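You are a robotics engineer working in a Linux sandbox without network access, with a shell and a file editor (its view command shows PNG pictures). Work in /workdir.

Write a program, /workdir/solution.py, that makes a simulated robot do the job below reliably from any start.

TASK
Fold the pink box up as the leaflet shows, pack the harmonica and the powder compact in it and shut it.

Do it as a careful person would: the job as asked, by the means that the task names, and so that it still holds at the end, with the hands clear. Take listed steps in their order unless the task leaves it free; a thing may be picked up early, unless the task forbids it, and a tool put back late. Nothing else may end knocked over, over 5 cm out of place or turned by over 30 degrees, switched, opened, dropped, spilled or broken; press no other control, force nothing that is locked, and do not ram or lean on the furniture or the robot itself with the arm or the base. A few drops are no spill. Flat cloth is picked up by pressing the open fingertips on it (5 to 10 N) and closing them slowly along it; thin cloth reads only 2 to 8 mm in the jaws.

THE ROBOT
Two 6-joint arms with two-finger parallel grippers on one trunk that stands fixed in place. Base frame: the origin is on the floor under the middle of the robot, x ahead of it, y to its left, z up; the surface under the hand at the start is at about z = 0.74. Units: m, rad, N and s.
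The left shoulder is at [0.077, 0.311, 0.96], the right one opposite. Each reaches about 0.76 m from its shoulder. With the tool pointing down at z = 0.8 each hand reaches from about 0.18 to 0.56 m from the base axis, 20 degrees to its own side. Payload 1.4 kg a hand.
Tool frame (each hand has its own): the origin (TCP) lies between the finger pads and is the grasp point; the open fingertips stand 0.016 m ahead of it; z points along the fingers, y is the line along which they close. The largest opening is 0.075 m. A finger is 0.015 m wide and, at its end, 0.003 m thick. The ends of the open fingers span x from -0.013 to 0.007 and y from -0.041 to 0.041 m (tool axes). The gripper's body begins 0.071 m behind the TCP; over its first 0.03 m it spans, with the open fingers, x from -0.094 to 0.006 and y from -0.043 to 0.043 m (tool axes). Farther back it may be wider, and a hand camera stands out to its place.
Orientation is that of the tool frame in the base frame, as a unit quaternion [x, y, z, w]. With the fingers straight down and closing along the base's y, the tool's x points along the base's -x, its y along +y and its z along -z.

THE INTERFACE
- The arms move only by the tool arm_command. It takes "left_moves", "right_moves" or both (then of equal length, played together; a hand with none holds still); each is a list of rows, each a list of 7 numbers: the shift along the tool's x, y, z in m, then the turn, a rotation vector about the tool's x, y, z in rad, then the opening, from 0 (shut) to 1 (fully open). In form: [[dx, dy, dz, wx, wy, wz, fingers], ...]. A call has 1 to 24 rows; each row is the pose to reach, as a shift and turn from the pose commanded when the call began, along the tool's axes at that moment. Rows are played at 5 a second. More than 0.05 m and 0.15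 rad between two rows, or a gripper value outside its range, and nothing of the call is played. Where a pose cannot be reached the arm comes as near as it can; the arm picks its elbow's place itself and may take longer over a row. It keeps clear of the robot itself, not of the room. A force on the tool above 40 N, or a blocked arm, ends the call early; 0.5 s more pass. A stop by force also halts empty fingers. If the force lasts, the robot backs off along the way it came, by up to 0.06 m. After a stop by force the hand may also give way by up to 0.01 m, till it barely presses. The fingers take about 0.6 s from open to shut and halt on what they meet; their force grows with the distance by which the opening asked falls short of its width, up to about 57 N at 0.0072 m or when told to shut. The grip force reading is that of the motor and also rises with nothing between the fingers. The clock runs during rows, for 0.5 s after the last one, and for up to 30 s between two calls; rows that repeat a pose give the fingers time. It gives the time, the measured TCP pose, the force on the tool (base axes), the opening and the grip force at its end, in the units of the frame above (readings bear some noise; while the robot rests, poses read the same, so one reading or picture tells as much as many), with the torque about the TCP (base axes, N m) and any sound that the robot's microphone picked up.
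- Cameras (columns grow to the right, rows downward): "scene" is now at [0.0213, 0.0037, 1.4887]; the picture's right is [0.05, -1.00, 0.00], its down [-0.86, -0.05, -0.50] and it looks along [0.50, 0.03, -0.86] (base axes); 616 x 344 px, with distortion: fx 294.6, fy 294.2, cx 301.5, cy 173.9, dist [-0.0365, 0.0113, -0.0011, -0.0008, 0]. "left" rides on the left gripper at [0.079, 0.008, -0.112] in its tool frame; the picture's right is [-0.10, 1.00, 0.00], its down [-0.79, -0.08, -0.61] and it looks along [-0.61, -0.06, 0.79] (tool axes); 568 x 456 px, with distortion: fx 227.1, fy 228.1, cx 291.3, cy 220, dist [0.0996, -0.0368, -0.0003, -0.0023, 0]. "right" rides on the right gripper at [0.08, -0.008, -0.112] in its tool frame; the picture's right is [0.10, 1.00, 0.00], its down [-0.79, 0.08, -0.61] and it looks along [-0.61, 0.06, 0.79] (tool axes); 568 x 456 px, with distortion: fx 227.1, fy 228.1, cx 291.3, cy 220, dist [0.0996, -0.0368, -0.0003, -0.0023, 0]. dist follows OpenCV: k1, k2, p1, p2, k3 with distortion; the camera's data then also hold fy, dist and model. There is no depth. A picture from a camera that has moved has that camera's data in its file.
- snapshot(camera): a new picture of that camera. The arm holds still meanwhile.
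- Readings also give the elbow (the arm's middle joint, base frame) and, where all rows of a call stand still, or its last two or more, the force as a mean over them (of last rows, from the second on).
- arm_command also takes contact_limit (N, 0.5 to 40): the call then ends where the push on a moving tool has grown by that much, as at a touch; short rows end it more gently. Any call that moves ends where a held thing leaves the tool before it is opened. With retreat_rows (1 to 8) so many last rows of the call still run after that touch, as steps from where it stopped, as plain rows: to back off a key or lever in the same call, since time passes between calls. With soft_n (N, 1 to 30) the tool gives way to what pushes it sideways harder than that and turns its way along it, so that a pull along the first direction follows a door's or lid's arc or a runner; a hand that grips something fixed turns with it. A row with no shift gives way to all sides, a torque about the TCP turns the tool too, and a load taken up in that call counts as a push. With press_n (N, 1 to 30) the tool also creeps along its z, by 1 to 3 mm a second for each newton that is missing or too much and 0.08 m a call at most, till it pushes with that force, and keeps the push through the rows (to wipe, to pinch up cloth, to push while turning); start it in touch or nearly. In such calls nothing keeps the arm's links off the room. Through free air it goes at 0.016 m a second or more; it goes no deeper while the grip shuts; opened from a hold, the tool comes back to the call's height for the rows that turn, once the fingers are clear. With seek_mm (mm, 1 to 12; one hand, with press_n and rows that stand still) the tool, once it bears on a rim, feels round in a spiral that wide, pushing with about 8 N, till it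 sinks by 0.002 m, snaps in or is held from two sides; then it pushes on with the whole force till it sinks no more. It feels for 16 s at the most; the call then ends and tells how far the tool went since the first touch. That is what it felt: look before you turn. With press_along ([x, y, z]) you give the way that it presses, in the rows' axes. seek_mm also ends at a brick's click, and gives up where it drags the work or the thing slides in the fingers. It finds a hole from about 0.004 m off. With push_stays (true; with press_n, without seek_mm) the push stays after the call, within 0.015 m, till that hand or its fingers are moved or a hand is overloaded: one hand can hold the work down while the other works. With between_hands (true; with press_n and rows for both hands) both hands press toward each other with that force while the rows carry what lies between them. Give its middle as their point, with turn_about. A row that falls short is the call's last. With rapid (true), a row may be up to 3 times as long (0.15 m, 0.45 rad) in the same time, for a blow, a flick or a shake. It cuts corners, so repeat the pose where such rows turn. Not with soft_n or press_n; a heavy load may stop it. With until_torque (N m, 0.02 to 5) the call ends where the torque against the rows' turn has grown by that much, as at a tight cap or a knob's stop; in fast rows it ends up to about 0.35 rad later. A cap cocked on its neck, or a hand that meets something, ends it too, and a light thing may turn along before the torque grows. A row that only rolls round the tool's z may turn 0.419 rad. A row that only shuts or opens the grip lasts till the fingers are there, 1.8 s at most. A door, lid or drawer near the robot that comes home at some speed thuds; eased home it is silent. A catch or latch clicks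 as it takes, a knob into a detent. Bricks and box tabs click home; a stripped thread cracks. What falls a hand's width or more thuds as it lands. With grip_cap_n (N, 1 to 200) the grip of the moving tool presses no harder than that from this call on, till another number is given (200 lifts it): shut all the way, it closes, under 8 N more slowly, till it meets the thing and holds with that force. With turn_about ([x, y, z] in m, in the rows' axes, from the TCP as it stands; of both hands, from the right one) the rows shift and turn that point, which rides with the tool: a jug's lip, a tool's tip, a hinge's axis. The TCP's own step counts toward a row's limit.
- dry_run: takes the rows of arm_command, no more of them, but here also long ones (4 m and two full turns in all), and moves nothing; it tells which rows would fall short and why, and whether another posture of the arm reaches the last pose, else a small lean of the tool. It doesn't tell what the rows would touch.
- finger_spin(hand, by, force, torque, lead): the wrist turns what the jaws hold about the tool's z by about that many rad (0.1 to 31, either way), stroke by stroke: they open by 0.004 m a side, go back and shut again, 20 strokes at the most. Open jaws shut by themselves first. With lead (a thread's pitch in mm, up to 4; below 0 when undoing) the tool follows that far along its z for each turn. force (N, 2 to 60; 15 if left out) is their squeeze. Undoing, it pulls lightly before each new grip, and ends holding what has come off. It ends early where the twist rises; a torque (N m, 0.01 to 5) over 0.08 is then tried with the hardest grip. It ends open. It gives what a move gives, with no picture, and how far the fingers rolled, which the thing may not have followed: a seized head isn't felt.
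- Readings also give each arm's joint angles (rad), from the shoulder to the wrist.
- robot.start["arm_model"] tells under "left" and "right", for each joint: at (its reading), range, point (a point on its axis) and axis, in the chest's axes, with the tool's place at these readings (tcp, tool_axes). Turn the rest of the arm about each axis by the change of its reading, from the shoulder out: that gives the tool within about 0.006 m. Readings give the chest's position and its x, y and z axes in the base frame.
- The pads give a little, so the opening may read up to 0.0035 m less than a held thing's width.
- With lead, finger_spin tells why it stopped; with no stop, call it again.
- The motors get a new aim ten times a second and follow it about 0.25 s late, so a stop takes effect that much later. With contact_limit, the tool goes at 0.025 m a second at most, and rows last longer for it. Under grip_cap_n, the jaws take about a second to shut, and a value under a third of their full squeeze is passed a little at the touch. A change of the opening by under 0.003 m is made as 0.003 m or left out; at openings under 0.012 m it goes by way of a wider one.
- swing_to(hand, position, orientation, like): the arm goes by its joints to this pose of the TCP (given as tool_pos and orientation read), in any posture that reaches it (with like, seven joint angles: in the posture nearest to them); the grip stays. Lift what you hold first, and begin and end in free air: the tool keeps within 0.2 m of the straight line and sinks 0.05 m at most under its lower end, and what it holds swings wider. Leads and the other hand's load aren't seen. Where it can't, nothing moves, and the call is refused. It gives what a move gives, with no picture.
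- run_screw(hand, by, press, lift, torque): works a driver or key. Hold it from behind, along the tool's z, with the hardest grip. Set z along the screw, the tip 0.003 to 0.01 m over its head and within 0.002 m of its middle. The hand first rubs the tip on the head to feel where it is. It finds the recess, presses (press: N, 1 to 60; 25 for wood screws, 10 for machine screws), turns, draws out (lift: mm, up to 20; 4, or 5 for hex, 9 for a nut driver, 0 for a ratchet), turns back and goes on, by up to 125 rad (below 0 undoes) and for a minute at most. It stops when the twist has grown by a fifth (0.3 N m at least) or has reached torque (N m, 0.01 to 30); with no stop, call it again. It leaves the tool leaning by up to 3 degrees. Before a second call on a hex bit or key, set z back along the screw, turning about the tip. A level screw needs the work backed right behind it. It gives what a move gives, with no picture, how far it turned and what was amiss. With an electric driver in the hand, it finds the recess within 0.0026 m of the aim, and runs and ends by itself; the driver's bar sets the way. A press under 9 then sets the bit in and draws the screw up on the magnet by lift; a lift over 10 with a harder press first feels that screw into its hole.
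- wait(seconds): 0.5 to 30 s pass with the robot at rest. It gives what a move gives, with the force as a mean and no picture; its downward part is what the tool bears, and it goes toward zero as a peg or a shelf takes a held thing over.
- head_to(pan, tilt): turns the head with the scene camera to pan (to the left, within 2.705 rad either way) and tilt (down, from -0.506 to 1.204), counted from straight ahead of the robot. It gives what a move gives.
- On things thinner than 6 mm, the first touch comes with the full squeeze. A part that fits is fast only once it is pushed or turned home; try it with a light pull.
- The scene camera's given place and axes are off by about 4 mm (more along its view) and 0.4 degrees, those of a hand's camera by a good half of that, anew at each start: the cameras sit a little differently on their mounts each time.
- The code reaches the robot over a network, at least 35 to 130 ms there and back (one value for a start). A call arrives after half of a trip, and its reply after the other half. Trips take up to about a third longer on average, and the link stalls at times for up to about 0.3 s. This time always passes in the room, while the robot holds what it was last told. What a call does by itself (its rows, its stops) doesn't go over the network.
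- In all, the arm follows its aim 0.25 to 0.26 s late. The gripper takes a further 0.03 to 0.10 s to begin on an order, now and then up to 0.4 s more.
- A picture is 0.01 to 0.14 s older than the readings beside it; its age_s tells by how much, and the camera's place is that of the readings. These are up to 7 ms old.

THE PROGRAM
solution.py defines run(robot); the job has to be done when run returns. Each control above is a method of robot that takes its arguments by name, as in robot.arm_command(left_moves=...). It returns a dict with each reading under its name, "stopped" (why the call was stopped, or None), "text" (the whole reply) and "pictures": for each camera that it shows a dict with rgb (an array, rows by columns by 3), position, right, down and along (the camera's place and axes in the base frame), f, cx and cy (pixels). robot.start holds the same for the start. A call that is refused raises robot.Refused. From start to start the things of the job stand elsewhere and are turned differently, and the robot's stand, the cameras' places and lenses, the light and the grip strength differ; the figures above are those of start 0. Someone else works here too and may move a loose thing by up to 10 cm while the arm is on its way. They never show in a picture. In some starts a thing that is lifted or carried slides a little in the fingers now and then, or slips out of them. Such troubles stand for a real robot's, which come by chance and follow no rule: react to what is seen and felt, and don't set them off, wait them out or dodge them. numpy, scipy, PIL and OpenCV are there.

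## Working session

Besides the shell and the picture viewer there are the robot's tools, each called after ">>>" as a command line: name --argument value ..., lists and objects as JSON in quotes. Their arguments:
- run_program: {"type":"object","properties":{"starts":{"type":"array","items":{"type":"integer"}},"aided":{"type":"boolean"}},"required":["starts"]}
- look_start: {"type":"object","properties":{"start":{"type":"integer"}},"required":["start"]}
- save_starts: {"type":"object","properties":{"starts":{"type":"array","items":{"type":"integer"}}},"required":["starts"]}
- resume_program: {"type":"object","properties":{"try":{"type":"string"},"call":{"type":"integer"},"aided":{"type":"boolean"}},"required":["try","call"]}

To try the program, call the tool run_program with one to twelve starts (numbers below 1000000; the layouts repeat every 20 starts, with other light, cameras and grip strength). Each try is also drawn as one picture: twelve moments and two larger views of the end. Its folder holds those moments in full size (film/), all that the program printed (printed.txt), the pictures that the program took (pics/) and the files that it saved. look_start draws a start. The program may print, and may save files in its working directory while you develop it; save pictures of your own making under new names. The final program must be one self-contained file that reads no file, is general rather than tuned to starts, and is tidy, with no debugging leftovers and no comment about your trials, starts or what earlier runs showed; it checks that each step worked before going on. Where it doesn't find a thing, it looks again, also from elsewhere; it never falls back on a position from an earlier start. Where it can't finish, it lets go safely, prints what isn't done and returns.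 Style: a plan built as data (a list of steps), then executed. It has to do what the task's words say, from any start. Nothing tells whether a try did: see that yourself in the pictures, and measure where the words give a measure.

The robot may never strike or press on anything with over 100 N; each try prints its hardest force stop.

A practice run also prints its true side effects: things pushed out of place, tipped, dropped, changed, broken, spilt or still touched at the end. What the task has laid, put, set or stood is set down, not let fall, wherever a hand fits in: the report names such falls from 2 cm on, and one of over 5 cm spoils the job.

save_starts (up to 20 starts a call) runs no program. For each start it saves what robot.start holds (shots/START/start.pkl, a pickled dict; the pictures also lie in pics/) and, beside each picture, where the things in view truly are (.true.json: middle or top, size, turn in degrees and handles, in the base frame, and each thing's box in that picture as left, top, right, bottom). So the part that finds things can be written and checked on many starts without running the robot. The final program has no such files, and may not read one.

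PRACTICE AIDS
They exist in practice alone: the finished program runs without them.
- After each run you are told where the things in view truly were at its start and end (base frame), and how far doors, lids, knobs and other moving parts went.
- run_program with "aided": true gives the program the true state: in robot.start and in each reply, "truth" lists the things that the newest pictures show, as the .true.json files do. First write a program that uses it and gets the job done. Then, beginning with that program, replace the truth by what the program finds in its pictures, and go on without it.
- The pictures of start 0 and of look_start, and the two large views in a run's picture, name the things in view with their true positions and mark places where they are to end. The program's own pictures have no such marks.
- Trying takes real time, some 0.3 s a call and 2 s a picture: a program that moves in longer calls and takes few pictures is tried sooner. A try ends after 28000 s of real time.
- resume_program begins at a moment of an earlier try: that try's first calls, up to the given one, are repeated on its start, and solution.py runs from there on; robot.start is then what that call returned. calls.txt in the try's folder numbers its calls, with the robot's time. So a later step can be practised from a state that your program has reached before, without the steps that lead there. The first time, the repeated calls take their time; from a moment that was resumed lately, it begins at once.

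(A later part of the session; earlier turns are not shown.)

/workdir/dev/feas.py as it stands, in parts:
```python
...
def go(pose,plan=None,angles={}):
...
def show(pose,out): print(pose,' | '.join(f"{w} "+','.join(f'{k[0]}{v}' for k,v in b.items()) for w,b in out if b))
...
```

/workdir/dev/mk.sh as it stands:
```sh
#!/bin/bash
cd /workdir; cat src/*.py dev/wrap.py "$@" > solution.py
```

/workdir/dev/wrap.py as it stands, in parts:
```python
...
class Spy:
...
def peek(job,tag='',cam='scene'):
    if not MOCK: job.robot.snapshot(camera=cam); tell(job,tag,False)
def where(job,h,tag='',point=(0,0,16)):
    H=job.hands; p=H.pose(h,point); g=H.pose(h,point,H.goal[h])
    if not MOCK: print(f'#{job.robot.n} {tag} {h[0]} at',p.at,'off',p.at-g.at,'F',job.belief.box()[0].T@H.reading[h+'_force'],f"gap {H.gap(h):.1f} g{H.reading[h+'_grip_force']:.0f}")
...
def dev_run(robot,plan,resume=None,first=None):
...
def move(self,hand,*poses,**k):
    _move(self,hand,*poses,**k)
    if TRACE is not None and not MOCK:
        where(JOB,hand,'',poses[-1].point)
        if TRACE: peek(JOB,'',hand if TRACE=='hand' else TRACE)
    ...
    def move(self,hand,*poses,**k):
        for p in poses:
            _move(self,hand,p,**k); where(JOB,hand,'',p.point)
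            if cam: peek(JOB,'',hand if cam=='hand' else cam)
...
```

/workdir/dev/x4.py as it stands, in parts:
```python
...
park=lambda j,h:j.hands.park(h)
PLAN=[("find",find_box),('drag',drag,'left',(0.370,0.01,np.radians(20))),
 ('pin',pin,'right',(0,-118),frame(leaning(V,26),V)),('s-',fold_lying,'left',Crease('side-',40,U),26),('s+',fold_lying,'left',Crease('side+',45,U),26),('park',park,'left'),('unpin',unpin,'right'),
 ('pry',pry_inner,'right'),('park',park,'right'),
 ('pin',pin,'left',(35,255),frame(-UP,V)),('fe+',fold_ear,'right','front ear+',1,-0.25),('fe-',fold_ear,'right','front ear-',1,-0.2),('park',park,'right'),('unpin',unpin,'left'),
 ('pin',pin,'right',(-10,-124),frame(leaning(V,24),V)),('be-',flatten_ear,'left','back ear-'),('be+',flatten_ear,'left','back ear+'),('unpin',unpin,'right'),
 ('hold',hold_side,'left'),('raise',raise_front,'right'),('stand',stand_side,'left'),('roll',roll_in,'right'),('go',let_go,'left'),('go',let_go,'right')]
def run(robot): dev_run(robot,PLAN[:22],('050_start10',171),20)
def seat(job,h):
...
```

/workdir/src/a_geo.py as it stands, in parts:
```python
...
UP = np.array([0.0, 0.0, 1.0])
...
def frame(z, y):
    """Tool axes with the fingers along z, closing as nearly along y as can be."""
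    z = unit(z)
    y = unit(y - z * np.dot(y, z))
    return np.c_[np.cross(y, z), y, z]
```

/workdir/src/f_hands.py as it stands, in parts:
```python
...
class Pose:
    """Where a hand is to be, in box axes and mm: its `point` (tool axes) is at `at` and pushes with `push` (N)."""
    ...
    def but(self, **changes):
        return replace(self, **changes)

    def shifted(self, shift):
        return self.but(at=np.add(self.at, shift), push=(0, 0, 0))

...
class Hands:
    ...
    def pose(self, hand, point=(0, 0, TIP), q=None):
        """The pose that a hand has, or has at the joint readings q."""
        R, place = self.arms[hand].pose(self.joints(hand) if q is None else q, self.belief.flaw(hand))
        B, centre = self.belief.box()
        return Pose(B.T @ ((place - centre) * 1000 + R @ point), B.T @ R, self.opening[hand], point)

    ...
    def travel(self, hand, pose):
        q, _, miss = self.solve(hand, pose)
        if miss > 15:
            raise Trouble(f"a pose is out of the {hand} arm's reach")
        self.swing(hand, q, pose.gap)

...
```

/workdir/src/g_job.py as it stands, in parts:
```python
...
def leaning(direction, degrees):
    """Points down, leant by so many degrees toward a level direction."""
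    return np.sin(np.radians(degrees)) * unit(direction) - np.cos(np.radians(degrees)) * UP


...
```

```bash
cd /workdir; cat src/c_view.py src/d_arm.py src/e_belief.py; cat dev/feas.py dev/show.py
```

```text
# ---------------------------------------------------------------- pictures

MAP_CELL = 0.004
MAP_POINTS = np.dstack([*np.mgrid[0.0:0.8:MAP_CELL, -0.6:0.6:MAP_CELL], np.full((200, 300), TABLE)])


def dark_tip(bright, near, half=14, zoom=8):
    """The pixel of the top of a dark wedge that rises from below to about the pixel `near`, or None."""
    size = 2 * half + 1
    patch = cv2.resize(cv2.getRectSubPix(bright, (size, size), tuple(map(float, near))), None,
                       fx=zoom, fy=zoom, interpolation=cv2.INTER_CUBIC)
    dark, light = np.percentile(patch, 3), np.median(patch[:half * zoom])
    _, labels, stats, _ = cv2.connectedComponentsWithStats((patch < (dark + light) / 2).astype(np.uint8))
    if light < 1.4 * dark or len(stats) < 2:
        return None
    rows, columns = np.nonzero(labels == 1 + stats[1:, cv2.CC_STAT_AREA].argmax())
    top = columns[rows < rows.min() + 1.5 * zoom]
    if rows.min() == 0 or np.ptp(top) > 8 * zoom:
        return None
    return near + (np.array([top.mean() + 0.5, rows.min()]) / zoom - size / 2)


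class View:
    """A picture without its lens distortion, and the colour maps that the fits use."""

    def __init__(self, picture):
        self.K = np.array([[picture["f"], 0, picture["cx"]], [0, picture["fy"], picture["cy"]], [0, 0, 1]])
        rgb = np.ascontiguousarray(picture["rgb"])
        self.height, self.width = rgb.shape[:2]
        maps = cv2.initUndistortRectifyMap(self.K, np.array(picture["dist"], float), None, self.K,
                                           (self.width, self.height), cv2.CV_32FC1)
        self.rgb = cv2.remap(rgb.astype(np.float32), *maps, cv2.INTER_CUBIC)
        self.inside = cv2.erode(cv2.remap(np.ones(rgb.shape[:2], np.uint8), *maps, cv2.INTER_NEAREST),
                                np.ones((5, 5)), borderValue=0)
        r, g, b = gaussian_filter(self.rgb, (0.7, 0.7, 0)).transpose(2, 0, 1)
        self.pink = r + b - 2 * g
        self.yellow = (g - b) / (g + 25)
        self.bright = (r + g + b) / 3
        self.place = (np.array([picture["right"], picture["down"], picture["along"]]).T,
                      np.array(picture["position"]))

    def pixels(self, points):
        """Pixels of points given in camera axes."""
        return points[..., :2] / np.maximum(points[..., 2:], 1e-6) * self.K.diagonal()[:2] + self.K[:2, 2]

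    def sample(self, image, pixels):
        return map_coordinates(image, [pixels[..., 1], pixels[..., 0]], order=1, mode="constant")

    def from_above(self, image, place):
        """An image laid on the table's plane, as a map of MAP_POINTS; place is the camera's."""
        pixels = self.pixels((MAP_POINTS - place[1]) @ place[0]).astype(np.float32)
        return cv2.remap(image.astype(np.float32), pixels, None, cv2.INTER_LINEAR)

    def card_or_wood(self):
        """1 where the picture shows pink card, -1 where it shows the table, else 0."""
        redness = self.pink / (3 * self.bright + 30)
        card = (redness > 0.075) & (self.yellow < 0.16)
        wood = (redness < 0.04) & (self.yellow > 0.16)
        return (card.astype(np.float32) - wood) * self.inside

    def paint(self, canvas, corners, value, scale):
        """Fills the outline of a convex body whose corners are given in camera axes (mm)."""
        ahead, behind = corners[corners[:, 2] >= 15], corners[corners[:, 2] < 15]
        if not len(ahead):
            return
        cuts = [a + (b - a) * (15 - a[2]) / (b[2] - a[2]) for a in ahead for b in behind]
        pixels = (self.pixels(np.vstack([ahead, *cuts])) + 0.5) * scale - 0.5
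        cv2.fillConvexPoly(canvas, cv2.convexHull(np.round(pixels * 4).astype(np.int32)), value, cv2.LINE_8, 2)

    def draw_box(self, poses, angles, scale=3):
        """Share of each pixel that shows card; poses take each panel into camera axes."""
        canvas = np.zeros((self.height * scale, self.width * scale), np.uint8)
        flat = {"base": True}
        for name in CREASES:
            flat[name] = flat[PANELS[name][0]] and abs(angles[name]) < 4
        shown = [all(flat[name] for name in needs) for _, needs in GAPS]
        for lying in (True, False):
            for name, (R, t) in poses.items():
                for piece in PANELS[name][3] if flat[name] == lying else ():
                    corners = np.array([(u, v, w) for u, v in piece for w in (0, CARD)])
                    self.paint(canvas, corners @ R.T + t, 255, scale)
            R, t = poses["base"]
            for (gap, _), show in zip(GAPS, shown) if lying else ():
                if show:
                    self.paint(canvas, np.array([(u, v, CARD) for u, v in gap]) @ R.T + t, 0, scale)
        cover = cv2.resize(canvas, (self.width, self.height), interpolation=cv2.INTER_AREA) / np.float32(255)
        return cover, np.array(shown + [True])

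    def match_edges(self, poses, angles, reach):
        """Seeks the box's outline within `reach` pixels of where the poses put it.

        Returns the numbers of the edge samples found, their pixels and normals, and how many were sought."""
        cover, shown = self.draw_box(poses, angles)
        cover = gaussian_filter(cover, 0.9)
        R, t = (np.array([pose[i] for pose in poses.values()])[EDGE_PANEL] for i in (0, 1))
        points = np.einsum("nij,nj->ni", R, EDGE_POINT) + t
        at = self.pixels(points)
        along = self.pixels(points + np.einsum("nij,nj->ni", R, EDGE_TANGENT)) - at
        stretch = np.linalg.norm(along, axis=1) + 1e-9
        normal = along[:, ::-1] * (1, -1) / stretch[:, None]
        step = self.sample(cover, at - normal) - self.sample(cover, at + normal)
        normal *= np.where(step < 0, -1, 1)[:, None]
        keep = (points[:, 2] > 30) & shown[EDGE_GAP] & (self.sample(self.inside, at) > 0)
        keep &= np.where(EDGE_GAP >= 0, abs(step) > 0.08, abs(step) > 0.6) & (stretch > 0.15)
        index = np.flatnonzero(keep)
        at, normal, gap = at[index], normal[index], EDGE_GAP[index] >= 0

        def profile(image, half):
            return self.sample(image, at[:, None] + normal[:, None] * np.arange(-half, half + 0.1, 0.5)[:, None])

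        pattern = profile(cover, 4)
        card = pattern[:, None] > 0.9
        pattern = pattern - pattern.mean(1, keepdims=True)
        size = (pattern ** 2).sum(1, keepdims=True) + 1e-6
        pink, yellow, bright, inside = (np.lib.stride_tricks.sliding_window_view(profile(image, reach + 4), 17, 1)
                                        for image in (self.pink, self.yellow, self.bright, self.inside))
        gain = np.einsum("nsk,nk->ns", pink, pattern) / size
        likeness = gain * np.sqrt(size / (17 * pink.var(2) + 1e-3))
        on_wood = (yellow[..., -3] - yellow[..., 2] > 0.09) & (bright[..., -3] > 0.4 * bright[..., 2])
        in_card = ((pink > 20) | ~card).all(2)
        good = (likeness > 0.75) & (gain > 25) & (inside.min(2) > 0) & np.where(gap[:, None], in_card, on_wood)
        best = np.where(good, gain, 0).argmax(1)
        rows = np.arange(len(best))
        found = good[rows, best] & (best > 0) & (best < gain.shape[1] - 1)
        best = best.clip(1, gain.shape[1] - 2)
        a, b, c = (gain[rows, best + k] for k in (-1, 0, 1))
        found &= (b >= a) & (b >= c)
        shift = (best + 0.5 * (a - c) / np.minimum(a - 2 * b + c, -1e-6)) / 2 - reach
        return index[found], (at + normal * shift[:, None])[found], normal[found], len(index)

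    def fit(self, model, mean, cov, reaches):
        """Iterated Kalman update of a state; model(state) gives the panel poses in camera axes and the angles.

        Returns the new mean and covariance, the edge samples that agree with it, and how many were sought."""
        state, prior, sigma = mean.copy(), np.linalg.inv(cov), np.sqrt(cov.diagonal())
        info, agree, sought = prior, np.zeros(0, int), 0
        for reach in reaches:
            index, pixels, normal, sought = self.match_edges(*model(state), reach)
            if len(index) < 8:
                break

            def misses(x):
                poses = model(x)[0].values()
                R, t = (np.array([pose[i] for pose in poses])[EDGE_PANEL[index]] for i in (0, 1))
                return ((self.pixels(np.einsum("nij,nj->ni", R, EDGE_POINT[index]) + t) - pixels) * normal).sum(1)

            miss = misses(state)
            slope = np.array([misses(state + 1e-3 * e) - miss for e in np.diag(sigma)]).T / (1e-3 * sigma)
            change = np.zeros(len(state))
            for spread in reach * np.array([0.6, 0.4, 0.25, 0.2, 0.2]):
                weight = 1 / (1 + ((miss + slope @ change) / spread) ** 2) ** 2 / (1 + spread) ** 2
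                info = prior + slope.T @ (slope * weight[:, None])
                change = -np.linalg.solve(info, slope.T @ (weight * miss) + prior @ (state - mean))
            state = state + change
            agree = index[abs(miss + slope @ change) < 1.0]
        return state, np.linalg.inv(info), agree, sought


# ---------------------------------------------------------------- the arms

JOINTS = [0, 1, 3, 4, 5, 6]
STIFFNESS = np.array([80.0, 80.0, 80.0, 10.0, 10.0, 10.0])
FRICTION_LAG = np.array([0.003, 0.012, 0.006, 0.0045, 0.0065, 0.005])
NO_FLAW = np.zeros(11)


class Arm:
    """Kinematics of one arm. A flaw holds its joints' offsets, and the shift and tilt of its foot."""

    def __init__(self, start, hand):
        model = start["arm_model"][hand]
        chest, axes = np.array(start["chest position"]), np.array(start["chest axes"]).T
        self.zero = np.array(model["at"])[JOINTS]
        self.low, self.high = np.array(model["range"])[JOINTS].T
        self.points = np.array(model["point"])[JOINTS] @ axes.T + chest
        self.axes = [unit(axes @ model["axis"][j]) for j in JOINTS]
        self.tool = (Rotation.from_matrix(axes @ np.array(model["tool_axes"]).T).as_matrix(),
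                     axes @ model["tcp"] + chest)

    def chain(self, q):
        """Tool axes, tool place and Jacobian at the joint angles q."""
        R, t, points, axes = np.eye(3), np.zeros(3), [], []
        for point, axis, angle in zip(self.points, self.axes, q - self.zero):
            points.append(R @ point + t)
            axes.append(R @ axis)
            R = R @ turn(axis, angle)
            t = points[-1] - R @ point
        place, axes = R @ self.tool[1] + t, np.array(axes)
        return R @ self.tool[0], place, np.vstack([np.cross(axes, place - points).T, axes.T])

    def pose(self, q, flaw=NO_FLAW):
        R, place, _ = self.chain(q + flaw[:6])
        tilt = from_rotvec([*flaw[9:11], 0])
        return tilt @ R, self.points[0] + tilt @ (place - self.points[0]) + flaw[6:9]

    def solve(self, R, place, seed, flaw=NO_FLAW):
        """Joint readings that put the tool there, or as near as they can, and the miss in m."""
        tilt = from_rotvec([*flaw[9:11], 0])
        R, place = tilt.T @ R, self.points[0] + tilt.T @ (place - flaw[6:9] - self.points[0])
        q, weight = np.array(seed, float), np.array([1, 1, 1, 0.1, 0.1, 0.1])
        for _ in range(40):
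            now, at, jacobian = self.chain(q + flaw[:6])
            miss = weight * np.r_[place - at, to_rotvec(R @ now.T)]
            jacobian = weight[:, None] * jacobian
            pull = jacobian.T @ miss
            jacobian[:, ((q <= self.low + 0.03) & (pull < 0)) | ((q >= self.high - 0.03) & (pull > 0))] = 0
            step = np.linalg.solve(jacobian.T @ jacobian + 1e-4 * np.eye(6), jacobian.T @ miss)
            if abs(step).max() < 1e-4:
                break
            q = np.clip(q + step * min(1, 0.4 / abs(step).max()), self.low + 0.03, self.high - 0.03)
        return q, np.linalg.norm(miss)

    def solve_afresh(self, R, place, flaw=NO_FLAW):
        ahead = place - self.points[0]
        heading = -np.arctan2(ahead[1], ahead[0])
        return min((self.solve(R, place, [heading, 0.6, 1.7, 0.8, 1.57, roll], flaw) for roll in (-1.2, 1.2)),
                   key=lambda found: found[1])

# ---------------------------------------------------------------- what the robot believes

def state_layout():
    """Name -> slice of the estimated state, and each part's first uncertainty (m, rad; folds in degrees)."""
    flaw = np.r_[np.radians([1.5, 2.5, 2.5, 2.5, 2, 2]), [0.007] * 3, np.radians([0.5, 0.5])]
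    parts = {"box": [0.02, 0.02, 0.1], "folds": [0.01] * len(CREASES), "slack": np.radians([0.15] * 6),
             "left": flaw, "right": flaw,
             "left camera": [0.002, 0.002, 0.005] + [0.005] * 3,
             "right camera": [0.002, 0.002, 0.005] + [0.005] * 3,
             "scene camera": [0.004, 0.004, 0.008] + [0.007] * 3}
    ends = np.cumsum([len(part) for part in parts.values()])
    return ({name: slice(end - len(part), end) for (name, part), end in zip(parts.items(), ends)},
            np.concatenate(list(parts.values())))


PART, FIRST_SIGMA = state_layout()
FOLD = {name: PART["folds"].start + i for i, name in enumerate(CREASES)}


class Belief:
    """A Gaussian estimate of the box's place and folds, and of the errors of the arms and cameras."""

    def __init__(self, start):
        self.arms = {hand: Arm(start, hand) for hand in HANDS}
        self.mean, self.cov = np.zeros(len(FIRST_SIGMA)), np.diag(FIRST_SIGMA ** 2)
        self.mounts = {}
        for hand in HANDS:
            R = Rotation.from_quat(start[hand + "_orientation"]).as_matrix()
            axes, place = View(start["pictures"][hand]).place
            self.mounts[hand] = (R.T @ axes, R.T @ (place - start[hand + "_tool_pos"]))

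    def flaw(self, hand):
        return self.mean[PART[hand]]

    def box(self, state=None):
        x, y, yaw = (self.mean if state is None else state)[PART["box"]]
        return turn(UP, yaw), np.array([x, y, TABLE])

    def angles(self, state=None):
        return dict(zip(CREASES, (self.mean if state is None else state)[PART["folds"]]))

    def reset(self, index, value, sigma):
        """Forgets what was known about a part of the state."""
        self.mean[index] = value
        self.cov[index, :] = 0
        self.cov[:, index] = 0
        self.loosen(index, sigma)

    def loosen(self, index, sigma):
        index = np.arange(len(self.mean))[index]
        self.cov[index, index] += np.square(sigma)

    def mounted(self, camera, place, state):
        """A camera's axes and place, corrected for how it sits on its mount."""
        error = state[PART[camera + " camera"]]
        return place[0] @ from_rotvec(error[3:]), place[1] + place[0] @ error[:3]

    def camera(self, camera, view, q, state):
        """Where the camera truly was, in the base frame, when it took the view."""
        if camera == "scene":
            return self.mounted(camera, view.place, state)
        R, place = self.arms[camera].pose(q + state[PART["slack"]], state[PART[camera]])
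        axes, offset = self.mounted(camera, self.mounts[camera], state)
        return R @ axes, place + R @ offset

    def model(self, camera, view, q):
        def in_camera(state):
            axes, place = self.camera(camera, view, q, state)
            B, centre = self.box(state)
            R, t = axes.T @ B, axes.T @ (centre - place) * 1000
            angles = self.angles(state)
            return {name: (R @ r, R @ s + t) for name, (r, s) in panel_poses(angles).items()}, angles
        return in_camera

    def see(self, camera, view, q, widest, guesses=({},)):
        """Takes in a view of the box, starting from whichever guess at some folds explains it best.

        Returns the edge samples that agree; none if they are too few."""
        self.reset(PART["slack"], 0, FIRST_SIGMA[PART["slack"]])
        reaches = [reach for reach in (32, 24, 16, 10, 6, 4, 3, 3) if reach <= widest]
        fits = []
        for guess in guesses:
            mean = self.mean.copy()
            mean[[FOLD[name] for name in guess]] = list(guess.values())
            fits.append(view.fit(self.model(camera, view, q), mean, self.cov, reaches))
        mean, cov, agree, sought = max(fits, key=lambda fit: len(fit[2]))
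        self.quality = (len(agree), sought)
        if len(agree) < max(25, 0.3 * sought):
            return agree[:0]
        self.mean, self.cov = mean, cov
        return agree

    def see_fingertips(self, hand, views):
        """Corrects a hand camera's mount by where the open fingertips show in its pictures."""
        bright = np.median([view.bright for view in views], 0).astype(np.float32)
        for side in (-1, 1):
            def pixel(state):
                axes, offset = self.mounted(hand, self.mounts[hand], state)
                return views[0].pixels((np.array([6, side * 38.6, 16]) - offset * 1000) @ axes)

            found = dark_tip(bright, pixel(self.mean))
            if found is not None:
                steps = 1e-3 * FIRST_SIGMA
                slope = np.array([pixel(self.mean + e) - pixel(self.mean) for e in np.diag(steps)]).T / steps
                gain = self.cov @ slope.T @ np.linalg.inv(slope @ self.cov @ slope.T + 0.4 ** 2 * np.eye(2))
                self.mean = self.mean + gain @ (found - pixel(self.mean))
                self.cov = self.cov - gain @ slope @ self.cov

    def search_box(self, view):
        """Seeks the box all over the table in a scene picture, by its silhouette. True if it is there."""
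        place = self.camera("scene", view, None, self.mean)
        signs = view.from_above(view.card_or_wood(), place)
        state, best = self.mean.copy(), (0, None)
        model = self.model("scene", view, None)
        for turns in (np.arange(-np.pi, np.pi, 0.12), np.arange(-0.1, 0.11, 0.025)):
            state[PART["box"]] = centre = (0.38, 0, 0) if best[1] is None else best[1]
            best = (0, None)
            for yaw in centre[2] + turns:
                state[PART["box"].stop - 1] = yaw
                shape = (view.from_above(view.draw_box(*model(state), scale=1)[0], place) > 0.5).astype(np.uint8)
                pattern = 2.0 * shape - cv2.dilate(shape, np.ones((9, 9)))
                scores = cv2.matchTemplate(np.pad(signs, 70), pattern.astype(np.float32), cv2.TM_CCORR)
                shift = (np.array(np.unravel_index(scores.argmax(), scores.shape)) - 70) * MAP_CELL
                score = scores.max() / max(abs(pattern).sum(), 1)
                if score > best[0]:
                    best = (score, (*(centre[:2] + shift), yaw))
            if best[0] < 0.35:
                return False
        self.reset(PART["box"], best[1], FIRST_SIGMA[PART["box"]])
        return True
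"""python3 dev/feas.py x,y,yaw ... [steps=a:b] [v] : runs PLAN of solution.py kinematically at these box poses"""
import sys,types,os,itertools; sys.path.insert(0,'/workdir/dev')
from mock import *
os.makedirs('/tmp/mock',exist_ok=True); os.chdir('/tmp/mock')
M=types.ModuleType('sol'); sys.modules['sol']=M; G=M.__dict__; G['MOCK']=True
exec(compile(open('/workdir/solution.py').read().replace('miss > 15','False'),'/workdir/solution.py','exec'),G)
VERB='v' in sys.argv; LIM={'miss':-2,'table':4,'limit':-10,'arms':25,'stand':15}
_s=G['Hands'].solve; BAD=[]
def solve(self,h,pose,seed=None):
    r=_s(self,h,pose,seed)
    if r[2]>3: BAD.append((round(r[2]),h[0],np.round(pose.at),np.round(pose.axes[:,2],2).tolist(),np.round(r[0],2).tolist()))
    return r
G['Hands'].solve=solve
def go(pose,plan=None,angles={}):
    job=G['JOB']=G['Job'](G['Spy'](Mock(17,G))); job.belief.mean[:3]=[pose[0]/1000,pose[1]/1000,np.radians(pose[2])]
    for n,a in angles.items(): job.belief.mean[G['FOLD'][n]]=a
    for h in('left','right'): job.hands.park(h)
    out=[]
    for i,(what,step,*args) in enumerate(plan or G['PLAN'][1:]):
        G['WORST'].clear(); BAD.clear()
        try: step(job,*args)
        except G['Trouble'] as e: G['WORST']['T'+str(e)[:20]]=-99
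        bad={k:v for k,v in G['WORST'].items() if v<LIM.get(k,0)}; out.append((what,bad))
        if VERB and BAD: print('    ',what,len(BAD),*max(BAD,key=lambda b:b[0]))
    return out
def show(pose,out): print(pose,' | '.join(f"{w} "+','.join(f'{k[0]}{v}' for k,v in b.items()) for w,b in out if b))
if __name__=='__main__':
    for a in sys.argv[1:]:
        if ',' in a:
            for p in itertools.product(*[map(float,x.split('/')) for x in a.split(',')]): show(p,go(p))
import sys,glob,os
from PIL import Image
run=sorted(glob.glob('/workdir/runs/'+(sys.argv[1] if sys.argv[1]!='-' else '')+'*'))[-1]
fs={int(os.path.basename(f).split('_')[0]):f for f in sorted(glob.glob(run+'/pics/*.png'))}
if len(sys.argv)<3: print(run,[os.path.basename(f)[:-4] for f in fs.values()]); sys.exit()
ims=[]
for a in sys.argv[2:]:
    a,*crop=a.split(':'); f=fs[int(a)]
    im=Image.open(f).convert('RGB')
    if crop: im=im.crop(tuple(map(int,crop[0].split(','))))
    elif 'scene' in f: im=im.crop((170,70,430,265))
    else: im=im.crop((40,0,528,366))
    ims.append(im.resize((480,int(480*im.height/im.width)),Image.LANCZOS))
n=len(ims); c=min(n,3) if n!=4 else 2; h=max(i.height for i in ims)
W=Image.new('RGB',(480*c,h*((n+c-1)//c)))
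for i,im in enumerate(ims): W.paste(im,(480*(i%c),h*(i//c)))
W.save('/workdir/v/a.png')
```

View /workdir/start0/pics/000_scene.png

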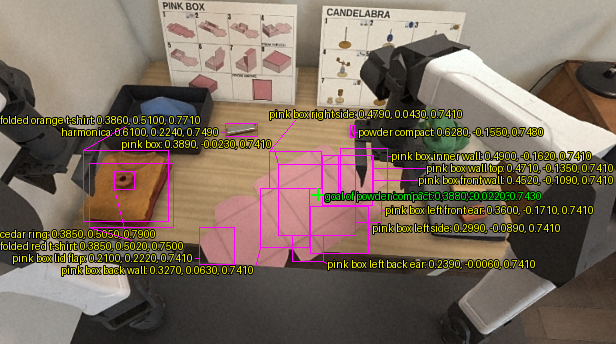

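```bash
cd /workdir; ls v; ls runs | head -60; cat shots/10/*.true.json 2>/dev/null | head -c 100; ls shots/10 shots/10/pics
```

```text
14.png
17.png
a.png
all0.png
all1.png
leaf.png
002_start18
003_start17
004_start17
005_start4
006_start17
007_start17
008_start17
009_start17
010_start17
011_start14
012_start17
013_start14
014_start14
015_start14
016_start14
017_start14
018_start14
019_start14
020_start10
020_start14
020_start17
021_start14
021_start17
022_start10
023_start10
024_start10
025_start10
026_start10
027_start10
028_start10
029_start10
030_start10
031_start10
032_start10
033_start10
034_start10
035_start10
036_start10
037_start10
038_start10
039_start10
040_start10
041_start10
042_start10
043_start10
044_start10
045_start10
046_start10
047_start10
048_start10
049_start10
050_start10
051_start10
052_start10
shots/10:
pics
start.pkl

shots/10/pics:
000_left.json
000_left.png
000_left.true.json
000_right.json
000_right.png
000_right.true.json
000_scene.json
000_scene.png
000_scene.true.json
```

View /workdir/v/leaf.png

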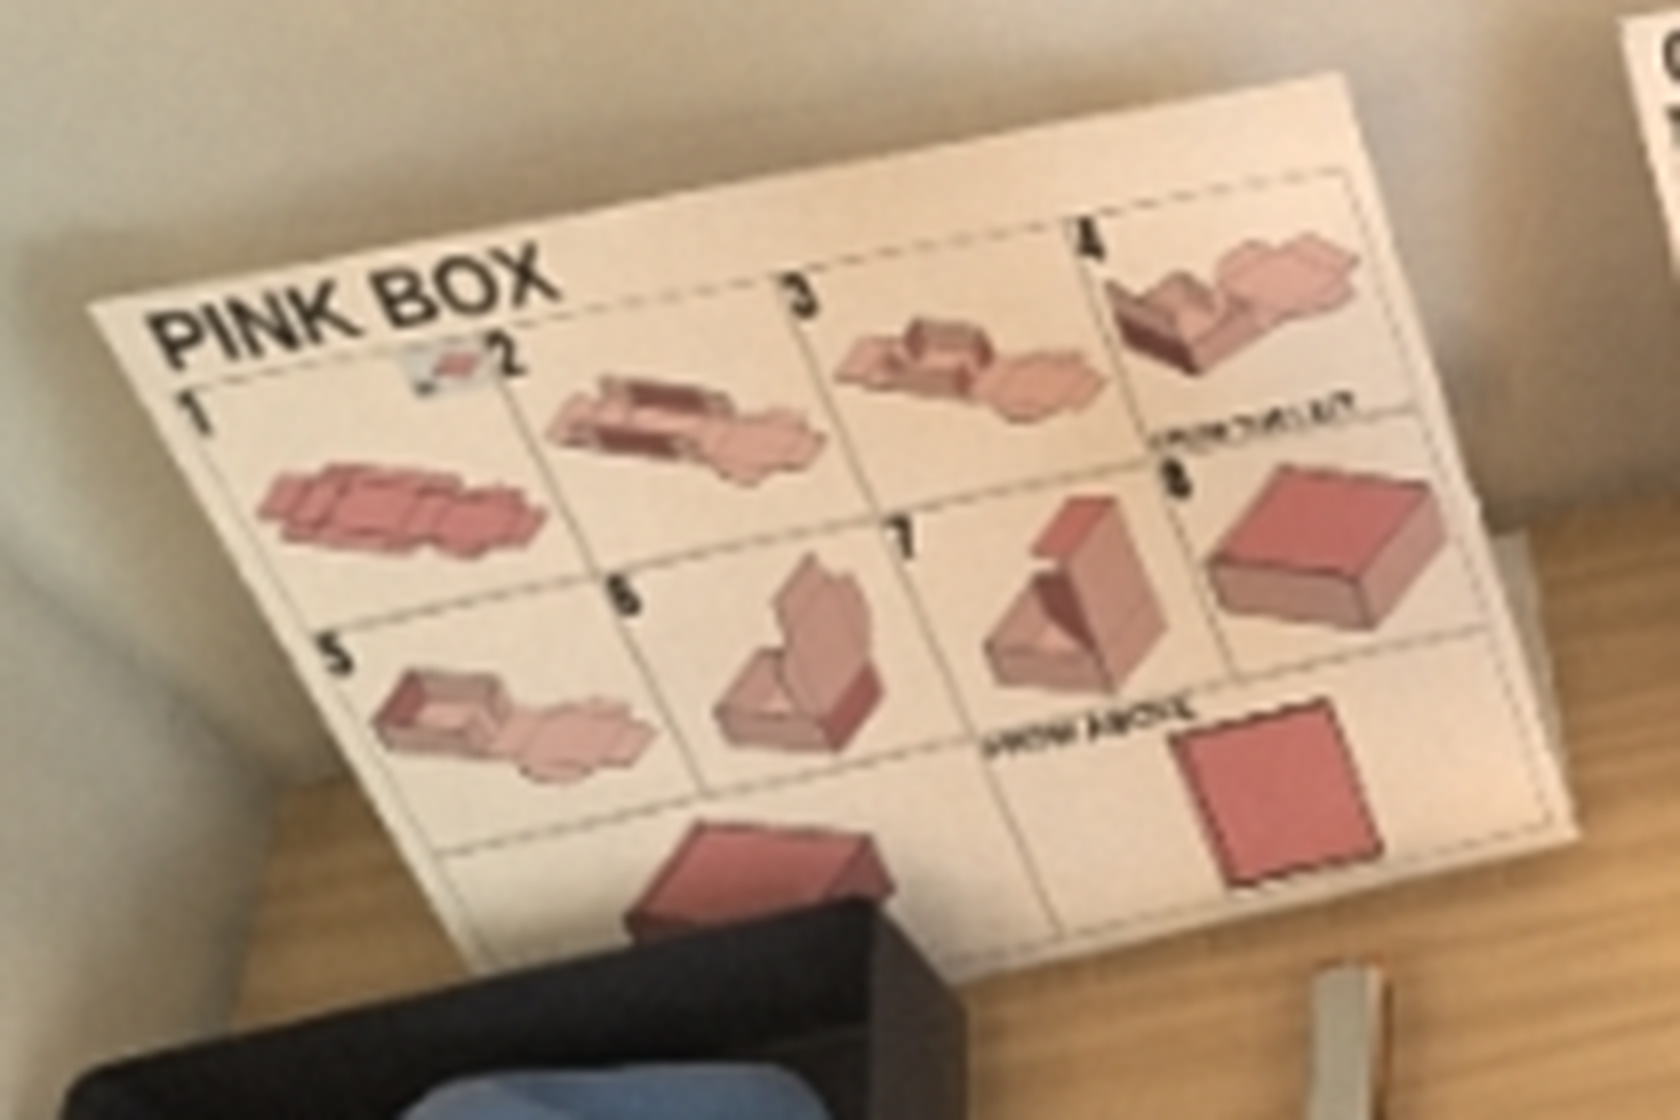

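```bash
cd /workdir; cat runs/052_start10/printed.txt; python3 -c "
import json
t=json.load(open('shots/10/pics/000_scene.true.json'))
for x in (t if isinstance(t,list) else t.get('things',t)):
    if 'pink' in x['name'] or 'harm' in x['name'] or 'compact' in x['name']: print({k:v for k,v in x.items() if k not in('box',)})
"
```

```text
== 22 seat @192 t=320.5
#193 seat r at [-18.2 -69.1  28.9] off [-0.6 -1.2 -1.9] F [ 2.2 -1.9 19.7] gap 8.0 g51
#194  box(360,22,19) inner=121
#195 seat r at [-20.8 -70.6  26.1] off [-2.6 -1.5 -2.8] F [ 0.4 -2.  29. ] gap 8.0 g51
#196  box(360,22,19) rim=59
#197 seat r at [-20.4 -70.6  25.7] off [ 0.3  0.  -0.3] F [ 1.  -0.6 30.6] gap 8.5 g32
#198  box(360,22,19)
  #199 STOP in row 2 (right hand): the force on the tool passed its limit at 40
FAILED in seat Trouble('the right arm was stopped: stopped in row 2 (right hand): the force on the tool passed its limit at 40 N (the readings are from after the stop); the commanded pose is now the measured one') 
{'name': 'pink box', 'centre': [0.351, 0.054, 0.741], 'size': [0.163, 0.153, 0.003], 'yaw': 23.0, 'tilt': 0, 'foot_top_z': [0.74, 0.743]}
{'name': 'harmonica', 'centre': [0.589, 0.187, 0.749], 'size': [0.102, 0.027, 0.019], 'yaw': -7.0, 'tilt': 0, 'foot_top_z': [0.74, 0.759]}
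{'name': 'pink box inside', 'top': [0.35, 0.056, 0.743], 'size': [0.136, 0.116], 'yaw': 23.0}
{'name': 'powder compact', 'centre': [0.608, -0.156, 0.748], 'size': [0.056, 0.056, 0.017], 'yaw': -63.0, 'tilt': 0, 'foot_top_z': [0.74, 0.757]}
{'name': 'pink box left front ear', 'centre': [0.29, -0.084, 0.741], 'handles': [[0.309, -0.1, 0.741]], 'moves': 'turns', 'axis': [-0.92, -0.39, 0.0], 'pivot': [0.277, -0.057, 0.741], 'now': -0.0, 'shut_open': [90.0, 0.0]}
{'name': 'pink box wall top', 'centre': [0.406, -0.074, 0.741], 'moves': 'turns', 'axis': [-0.92, -0.39, 0.0], 'pivot': [0.405, -0.07, 0.741], 'now': -0.0, 'shut_open': [90.0, 0.0]}
{'name': 'pink box inner wall', 'centre': [0.419, -0.104, 0.741], 'handles': [[0.427, -0.123, 0.741]], 'moves': 'turns', 'axis': [-0.92, -0.39, 0.0], 'pivot': [0.407, -0.077, 0.741], 'now': -0.0, 'shut_open': [90.0, 0.0]}
{'name': 'pink box front wall', 'centre': [0.393, -0.044, 0.741], 'moves': 'turns', 'axis': [-0.92, -0.39, 0.0], 'pivot': [0.381, -0.016, 0.741], 'now': -0.0, 'shut_open': [90.0, 0.0]}
{'name': 'pink box left side', 'centre': [0.249, 0.01, 0.741], 'moves': 'turns', 'axis': [-0.39, 0.92, 0.0], 'pivot': [0.276, 0.022, 0.741], 'now': -0.0, 'shut_open': [90.0, 0.0]}
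{'name': 'pink box right front ear', 'centre': [0.494, 0.004, 0.741], 'handles': [[0.499, -0.019, 0.741]], 'moves': 'turns', 'axis': [-0.92, -0.39, 0.0], 'pivot': [0.483, 0.031, 0.741], 'now': -0.0, 'shut_open': [90.0, 0.0]}
{'name': 'pink box lid flap', 'centre': [0.232, 0.333, 0.741], 'handles': [[0.224, 0.35, 0.741]], 'moves': 'turns', 'axis': [0.92, 0.39, 0.0], 'pivot': [0.241, 0.31, 0.741], 'now': 0.0, 'shut_open': [90.0, 0.0]}
{'name': 'pink box left back ear', 'centre': [0.209, 0.105, 0.741], 'handles': [[0.21, 0.13, 0.741]], 'moves': 'turns', 'axis': [0.92, 0.39, 0.0], 'pivot': [0.22, 0.077, 0.741], 'now': 0.0, 'shut_open': [90.0, 0.0]}
```

```bash
cd /workdir; cat runs/051_start10/printed.txt; tail -30 runs/051_start10/calls.txt | cut -c1-150
```

```text
== 20 stand @171 t=302.0
== 21 roll @172 t=303.5
#174 up r at [-14.3 -51.   88.7] off [0.7 3.7 2.1] F [ 4.7 -1.  -0.2] gap 61.7 g0
#175  box(361,19,20) inner=80 rim=11 s+=89 front=66 fe+=88
#176 roll r at [-16.  -40.3  77.7] off [-1.  -0.4 -2.7] F [ 0.5 -5.2  3.9] gap 47.8 g3
#177  box(361,19,20) rim=8 inner=71 front=90 fe-=90 fe+=90
#178 roll r at [-16.4 -38.8  60.2] off [-1.4 -1.2 -8.7] F [-2.2 -2.6  2.5] gap 42.3 g2
#179  box(361,19,20) rim=13 inner=95
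#180 roll r at [-16.4 -38.9  47.4] off [-1.4  0.4 -8.6] F [-5.5 -5.3  4.4] gap 37.2 g3
#181  box(360,19,20) inner=112
  #182 STOP in row 2 (right hand): the held thing left the tool; the commanded 
#183 roll r at [-17.6 -43.3  36.2] off [-2.6  2.  -8.1] F [-4.8 -6.2  7.5] gap 29.7 g4
#184  box(360,20,20) inner=133 rim=10
#185 roll r at [-17.9 -50.3  33.3] off [-2.9  2.7 -2.8] F [-6.6 -9.1  7. ] gap 22.0 g15
#186  box(360,21,20) rim=20
#187 roll r at [-17.9 -57.   32.4] off [-2.9  2.2  3.2] F [ 2.6 -4.8  9.7] gap 15.0 g16
#188  box(360,22,19) inner=128 rim=38
#189 roll r at [-17.4 -63.3  31. ] off [-2.4  3.5  6.7] F [ 1.7 -5.1  9.8] gap 9.0 g22
#190  box(360,22,19) inner=123 rim=55
#191 squeeze r at [-17.6 -68.   30.7] off [-2.6  5.   8.7] F [ 0.4 -2.9 10.2] gap 8.0 g51
#192  box(360,22,19) rim=57
== end @192 t=320.5
163 287.2 s snapshot
164 288.5 s arm_command
165 290.7 s arm_command
166 294.9 s arm_command
167 295.0 s snapshot
168 298.7 s arm_command
169 298.8 s snapshot
170 302.0 s arm_command
171 302.1 s snapshot
172 303.5 s arm_command
173 306.0 s arm_command
174 308.8 s arm_command
175 308.9 s snapshot
176 310.1 s arm_command
177 310.2 s snapshot
178 311.2 s arm_command
179 311.3 s snapshot
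180 312.6 s arm_command
181 312.7 s snapshot
182 314.1 s arm_command
183 314.9 s arm_command
184 315.0 s snapshot
185 316.1 s arm_command
186 316.2 s snapshot
187 317.6 s arm_command
188 317.7 s snapshot
189 319.0 s arm_command
190 319.1 s snapshot
191 320.5 s arm_command
192 320.6 s snapshot
```

```bash
cd /workdir; python3 - <<'E'
s=open('dev/x4.py').read()
s=s[:s.index('def run(robot)')]
open('dev/x4.py','w').write(s)
E
cat > dev/y1.py <<'E'
def seat(job,h):
    H=job.hands; ax=frame(leaning(-U,20),V)
    p=Pose((-17,-72,32),frame(-UP,V),11)
    H.move(h,p,rest=2); where(job,h,'ease'); peek(job)
    H.move(h,p.but(at=(-58,-72,40),axes=ax),mm=6,degrees=3,rest=1); where(job,h,'lean'); peek(job)
    H.move(h,p.but(at=(-58,-72,0),axes=ax),mm=4,rest=3); where(job,h,'down'); peek(job)
    pt=(-94,0,-65)
    for down in (12,20,26,31):
        H.move(h,Pose(H.pose(h,pt).at,ax,11,pt,-down*UP),rest=5); where(job,h,'seat'); peek(job)
def run(robot): dev_run(robot,PLAN[:22]+[('go',let_go,'left'),('seat',seat,'right')],('051_start10',192),22)
E
dev/mk.sh dev/x4.py dev/y1.py; cat > /tmp/f.py <<'E'
import sys; sys.path.insert(0,'/workdir/dev'); sys.argv=['x','v']
from feas import *
def pre(job): job.hands.travel('right',G['Pose']((-17,-72,32),G['frame'](-G['UP'],G['V']),11))
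for p in [(360,22,19),(370,-40,20),(370,40,20)]: show(p,go(p,[('pre',pre),('seat',G['seat'],'right')]))
E
OMP_NUM_THREADS=1 python3 /tmp/f.py
```

```text
(360, 22, 19) 
(370, -40, 20) 
(370, 40, 20) 
```

>>> resume_program --try "051_start10" --call 192 --aided true

```text
start 10: the program ran to its end; ended at 322 s after 1 calls; force stops 0; side effects: parcel box front is still touched; parcel box inner is still touched; parcel box right side is still touched; picture: runs/053_start10/film.png
truly, at the start (base frame, m): pink box middle [0.351, 0.054, 0.741], turned 23.0 degrees; harmonica middle [0.589, 0.187, 0.749], turned -7.0 degrees; pink box inside top [0.35, 0.056, 0.743], turned 23.0 degrees; powder compact middle [0.608, -0.156, 0.748], turned -63.0 degrees; cedar ring middle [0.335, 0.505, 0.79], turned -81.0 degrees; folded orange t-shirt middle [0.336, 0.51, 0.771], turned -89.0 degrees; folded red t-shirt middle [0.335, 0.502, 0.75], turned -91.0 degrees; pink box left front ear middle [0.29, -0.084, 0.741], turned to -0.0 degrees (shut 90.0, open 0.0); pink box wall top middle [0.406, -0.074, 0.741], turned to -0.0 degrees (shut 90.0, open 0.0); pink box inner wall middle [0.419, -0.104, 0.741], turned to -0.0 degrees (shut 90.0, open 0.0); pink box front wall middle [0.393, -0.044, 0.741], turned to -0.0 degrees (shut 90.0, open 0.0); pink box left side middle [0.249, 0.01, 0.741], turned to -0.0 degrees (shut 90.0, open 0.0); pink box right front ear middle [0.494, 0.004, 0.741], turned to -0.0 degrees (shut 90.0, open 0.0); pink box lid flap middle [0.232, 0.333, 0.741], turned to 0.0 degrees (shut 90.0, open 0.0); pink box left back ear middle [0.209, 0.105, 0.741], turned to 0.0 degrees (shut 90.0, open 0.0); blue shorts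 middle [0.571, 0.48, 0.775], its own corners (two of the hem, then the upper outer ends) [[0.522, 0.496, 0.745], [0.564, 0.38, 0.745], [0.605, 0.428, 0.745], [0.602, 0.473, 0.745]], the middle of its top edge [0.665, 0.509, 0.749], 26% lying open
truly, at the end (base frame, m): pink box middle [0.36, 0.022, 0.742], turned 19.0 degrees; pink box inside top [0.359, 0.024, 0.743], turned 19.0 degrees; powder compact middle [0.608, -0.156, 0.748], turned -63.0 degrees; pink box inner wall middle [0.383, -0.044, 0.775], turned to 121.9 degrees (shut 90.0, open 0.0); pink box front wall middle [0.385, -0.05, 0.771], turned to 90.5 degrees (shut 90.0, open 0.0); pink box wall top middle [0.384, -0.047, 0.802], turned to 57.5 degrees (shut 90.0, open 0.0); pink box left front ear middle [0.334, -0.064, 0.772], turned to 90.0 degrees (shut 90.0, open 0.0); pink box right side middle [0.437, 0.049, 0.771], turned to 89.2 degrees (shut 90.0, open 0.0); pink box right back ear middle [0.386, 0.108, 0.771], turned to 91.3 degrees (shut 90.0, open 0.0); pink box left side middle [0.282, -0.005, 0.771], turned to 88.7 degrees (shut 90.0, open 0.0); pink box back wall middle [0.325, 0.122, 0.742], turned to -0.0 degrees (shut 90.0, open 0.0); pink box left back ear middle [0.286, 0.074, 0.772], turned to 89.7 degrees (shut 90.0, open 0.0); pink box right lid wing middle [0.384, 0.254, 0.742], turned to 0.2 degrees (shut 90.0, open 0.0); pink box lid middle [0.292, 0.218, 0.742], turned to -0.0 degrees (shut 90.0, open 0.0); pink box left lid wing middle [0.197, 0.188, 0.742], turned to 0.2 degrees (shut 90.0, open 0.0); pink box lid flap middle [0.26, 0.309, 0.742], turned to 0.2 degrees (shut 90.0, open 0.0)
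truly, parts that move: pink box left front ear turns from 90 (shut) to 0 (open) degrees: -0 at the start, -0 to 90 on the way, 90 at the end; pink box wall top turns from 90 (shut) to 0 (open) degrees: -0 at the start, -0 to 57.5 on the way, 57.5 at the end; pink box inner wall turns from 90 (shut) to 0 (open) degrees: -0 at the start, -0 to 122.1 on the way, 121.9 at the end; pink box front wall turns from 90 (shut) to 0 (open) degrees: -0 at the start, -0 to 90.5 on the way, 90.5 at the end; pink box left side turns from 90 (shut) to 0 (open) degrees: -0 at the start, -0 to 88.7 on the way, 88.7 at the end; pink box right front ear turns from 90 (shut) to 0 (open) degrees: -0 at the start, -0 to -0 on the way, -0 at the end; pink box lid flap turns from 90 (shut) to 0 (open) degrees: 0 at the start, 0 to 0.2 on the way, 0.2 at the end; pink box left back ear turns from 90 (shut) to 0 (open) degrees: 0 at the start, 0 to 89.7 on the way, 89.7 at the end
== 22 go @192 t=320.5
  #193 ! left hand out of reach, approached as far as the arm can: row 2 (row 2: the arm would meet the other arm; short by 0.018 m and 0.07 rad)
FAILED in go Trouble('the left arm was stopped: a pose is out of reach')
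```

```bash
cd /workdir; cat >> dev/y1.py <<'E'
def go2(job,h):
    H=job.hands; p=H.pose(h)
    H.move(h,p.but(gap=18).shifted((0,12,4)),rest=2); H.move(h,p.but(gap=18).shifted((0,50,70))); H.park(h)
def run(robot): dev_run(robot,PLAN[:22]+[('go',go2,'left'),('seat',seat,'right')],('051_start10',192),22)
E
dev/mk.sh dev/x4.py dev/y1.py
```

```text
(no output)
```

>>> resume_program --try "051_start10" --call 192 --aided true

```text
start 10: the program ran to its end; ended at 322 s after 1 calls; force stops 0; side effects: parcel box front is still touched; parcel box inner is still touched; parcel box right side is still touched; picture: runs/054_start10/film.png
truly, at the start (base frame, m): pink box middle [0.351, 0.054, 0.741], turned 23.0 degrees; harmonica middle [0.589, 0.187, 0.749], turned -7.0 degrees; pink box inside top [0.35, 0.056, 0.743], turned 23.0 degrees; powder compact middle [0.608, -0.156, 0.748], turned -63.0 degrees; cedar ring middle [0.335, 0.505, 0.79], turned -81.0 degrees; folded orange t-shirt middle [0.336, 0.51, 0.771], turned -89.0 degrees; folded red t-shirt middle [0.335, 0.502, 0.75], turned -91.0 degrees; pink box left front ear middle [0.29, -0.084, 0.741], turned to -0.0 degrees (shut 90.0, open 0.0); pink box wall top middle [0.406, -0.074, 0.741], turned to -0.0 degrees (shut 90.0, open 0.0); pink box inner wall middle [0.419, -0.104, 0.741], turned to -0.0 degrees (shut 90.0, open 0.0); pink box front wall middle [0.393, -0.044, 0.741], turned to -0.0 degrees (shut 90.0, open 0.0); pink box left side middle [0.249, 0.01, 0.741], turned to -0.0 degrees (shut 90.0, open 0.0); pink box right front ear middle [0.494, 0.004, 0.741], turned to -0.0 degrees (shut 90.0, open 0.0); pink box lid flap middle [0.232, 0.333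, 0.741], turned to 0.0 degrees (shut 90.0, open 0.0); pink box left back ear middle [0.209, 0.105, 0.741], turned to 0.0 degrees (shut 90.0, open 0.0); blue shorts middle [0.571, 0.48, 0.775], its own corners (two of the hem, then the upper outer ends) [[0.522, 0.496, 0.745], [0.564, 0.38, 0.745], [0.605, 0.428, 0.745], [0.602, 0.473, 0.745]], the middle of its top edge [0.665, 0.509, 0.749], 26% lying open
truly, at the end (base frame, m): pink box middle [0.36, 0.024, 0.742], turned 19.0 degrees; harmonica middle [0.589, 0.187, 0.749], turned -7.0 degrees; pink box inside top [0.359, 0.026, 0.744], turned 19.0 degrees; powder compact middle [0.608, -0.156, 0.748], turned -63.0 degrees; pink box inner wall middle [0.383, -0.043, 0.775], turned to 121.6 degrees (shut 90.0, open 0.0); pink box front wall middle [0.385, -0.048, 0.771], turned to 90.5 degrees (shut 90.0, open 0.0); pink box wall top middle [0.384, -0.046, 0.802], turned to 57.8 degrees (shut 90.0, open 0.0); pink box left front ear middle [0.334, -0.063, 0.772], turned to 90.0 degrees (shut 90.0, open 0.0); pink box right side middle [0.437, 0.051, 0.772], turned to 89.2 degrees (shut 90.0, open 0.0); pink box right back ear middle [0.385, 0.109, 0.773], turned to 91.3 degrees (shut 90.0, open 0.0); pink box left side middle [0.282, -0.003, 0.772], turned to 88.7 degrees (shut 90.0, open 0.0); pink box back wall middle [0.324, 0.124, 0.743], turned to -1.0 degrees (shut 90.0, open 0.0); pink box left back ear middle [0.286, 0.075, 0.773], turned to 89.7 degrees (shut 90.0, open 0.0); pink box right lid wing middle [0.384, 0.256, 0.742], turned to 0.2 degrees (shut 90.0, open 0.0); pink box lid middle [0.291, 0.22, 0.742], turned to -0.0 degrees (shut 90.0, open 0.0); pink box left lid wing middle [0.196,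 0.19, 0.742], turned to 0.2 degrees (shut 90.0, open 0.0)
truly, parts that move: pink box left front ear turns from 90 (shut) to 0 (open) degrees: -0 at the start, -0 to 90 on the way, 90 at the end; pink box wall top turns from 90 (shut) to 0 (open) degrees: -0 at the start, -0 to 57.8 on the way, 57.8 at the end; pink box inner wall turns from 90 (shut) to 0 (open) degrees: -0 at the start, -0 to 122.1 on the way, 121.6 at the end; pink box front wall turns from 90 (shut) to 0 (open) degrees: -0 at the start, -0 to 90.5 on the way, 90.5 at the end; pink box left side turns from 90 (shut) to 0 (open) degrees: -0 at the start, -0 to 88.7 on the way, 88.7 at the end; pink box right front ear turns from 90 (shut) to 0 (open) degrees: -0 at the start, -0 to -0 on the way, -0 at the end; pink box lid flap turns from 90 (shut) to 0 (open) degrees: 0 at the start, 0 to 0.2 on the way, 0.2 at the end; pink box left back ear turns from 90 (shut) to 0 (open) degrees: 0 at the start, 0 to 89.7 on the way, 89.7 at the end
== 22 go @192 t=320.5
  #193 ! left hand out of reach, approached as far as the arm can: row 2 (row 2: the arm would meet the other arm; short by 0.011 m and 0.035 rad)
FAILED in go Trouble('the left arm was stopped: a pose is out of reach')
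```

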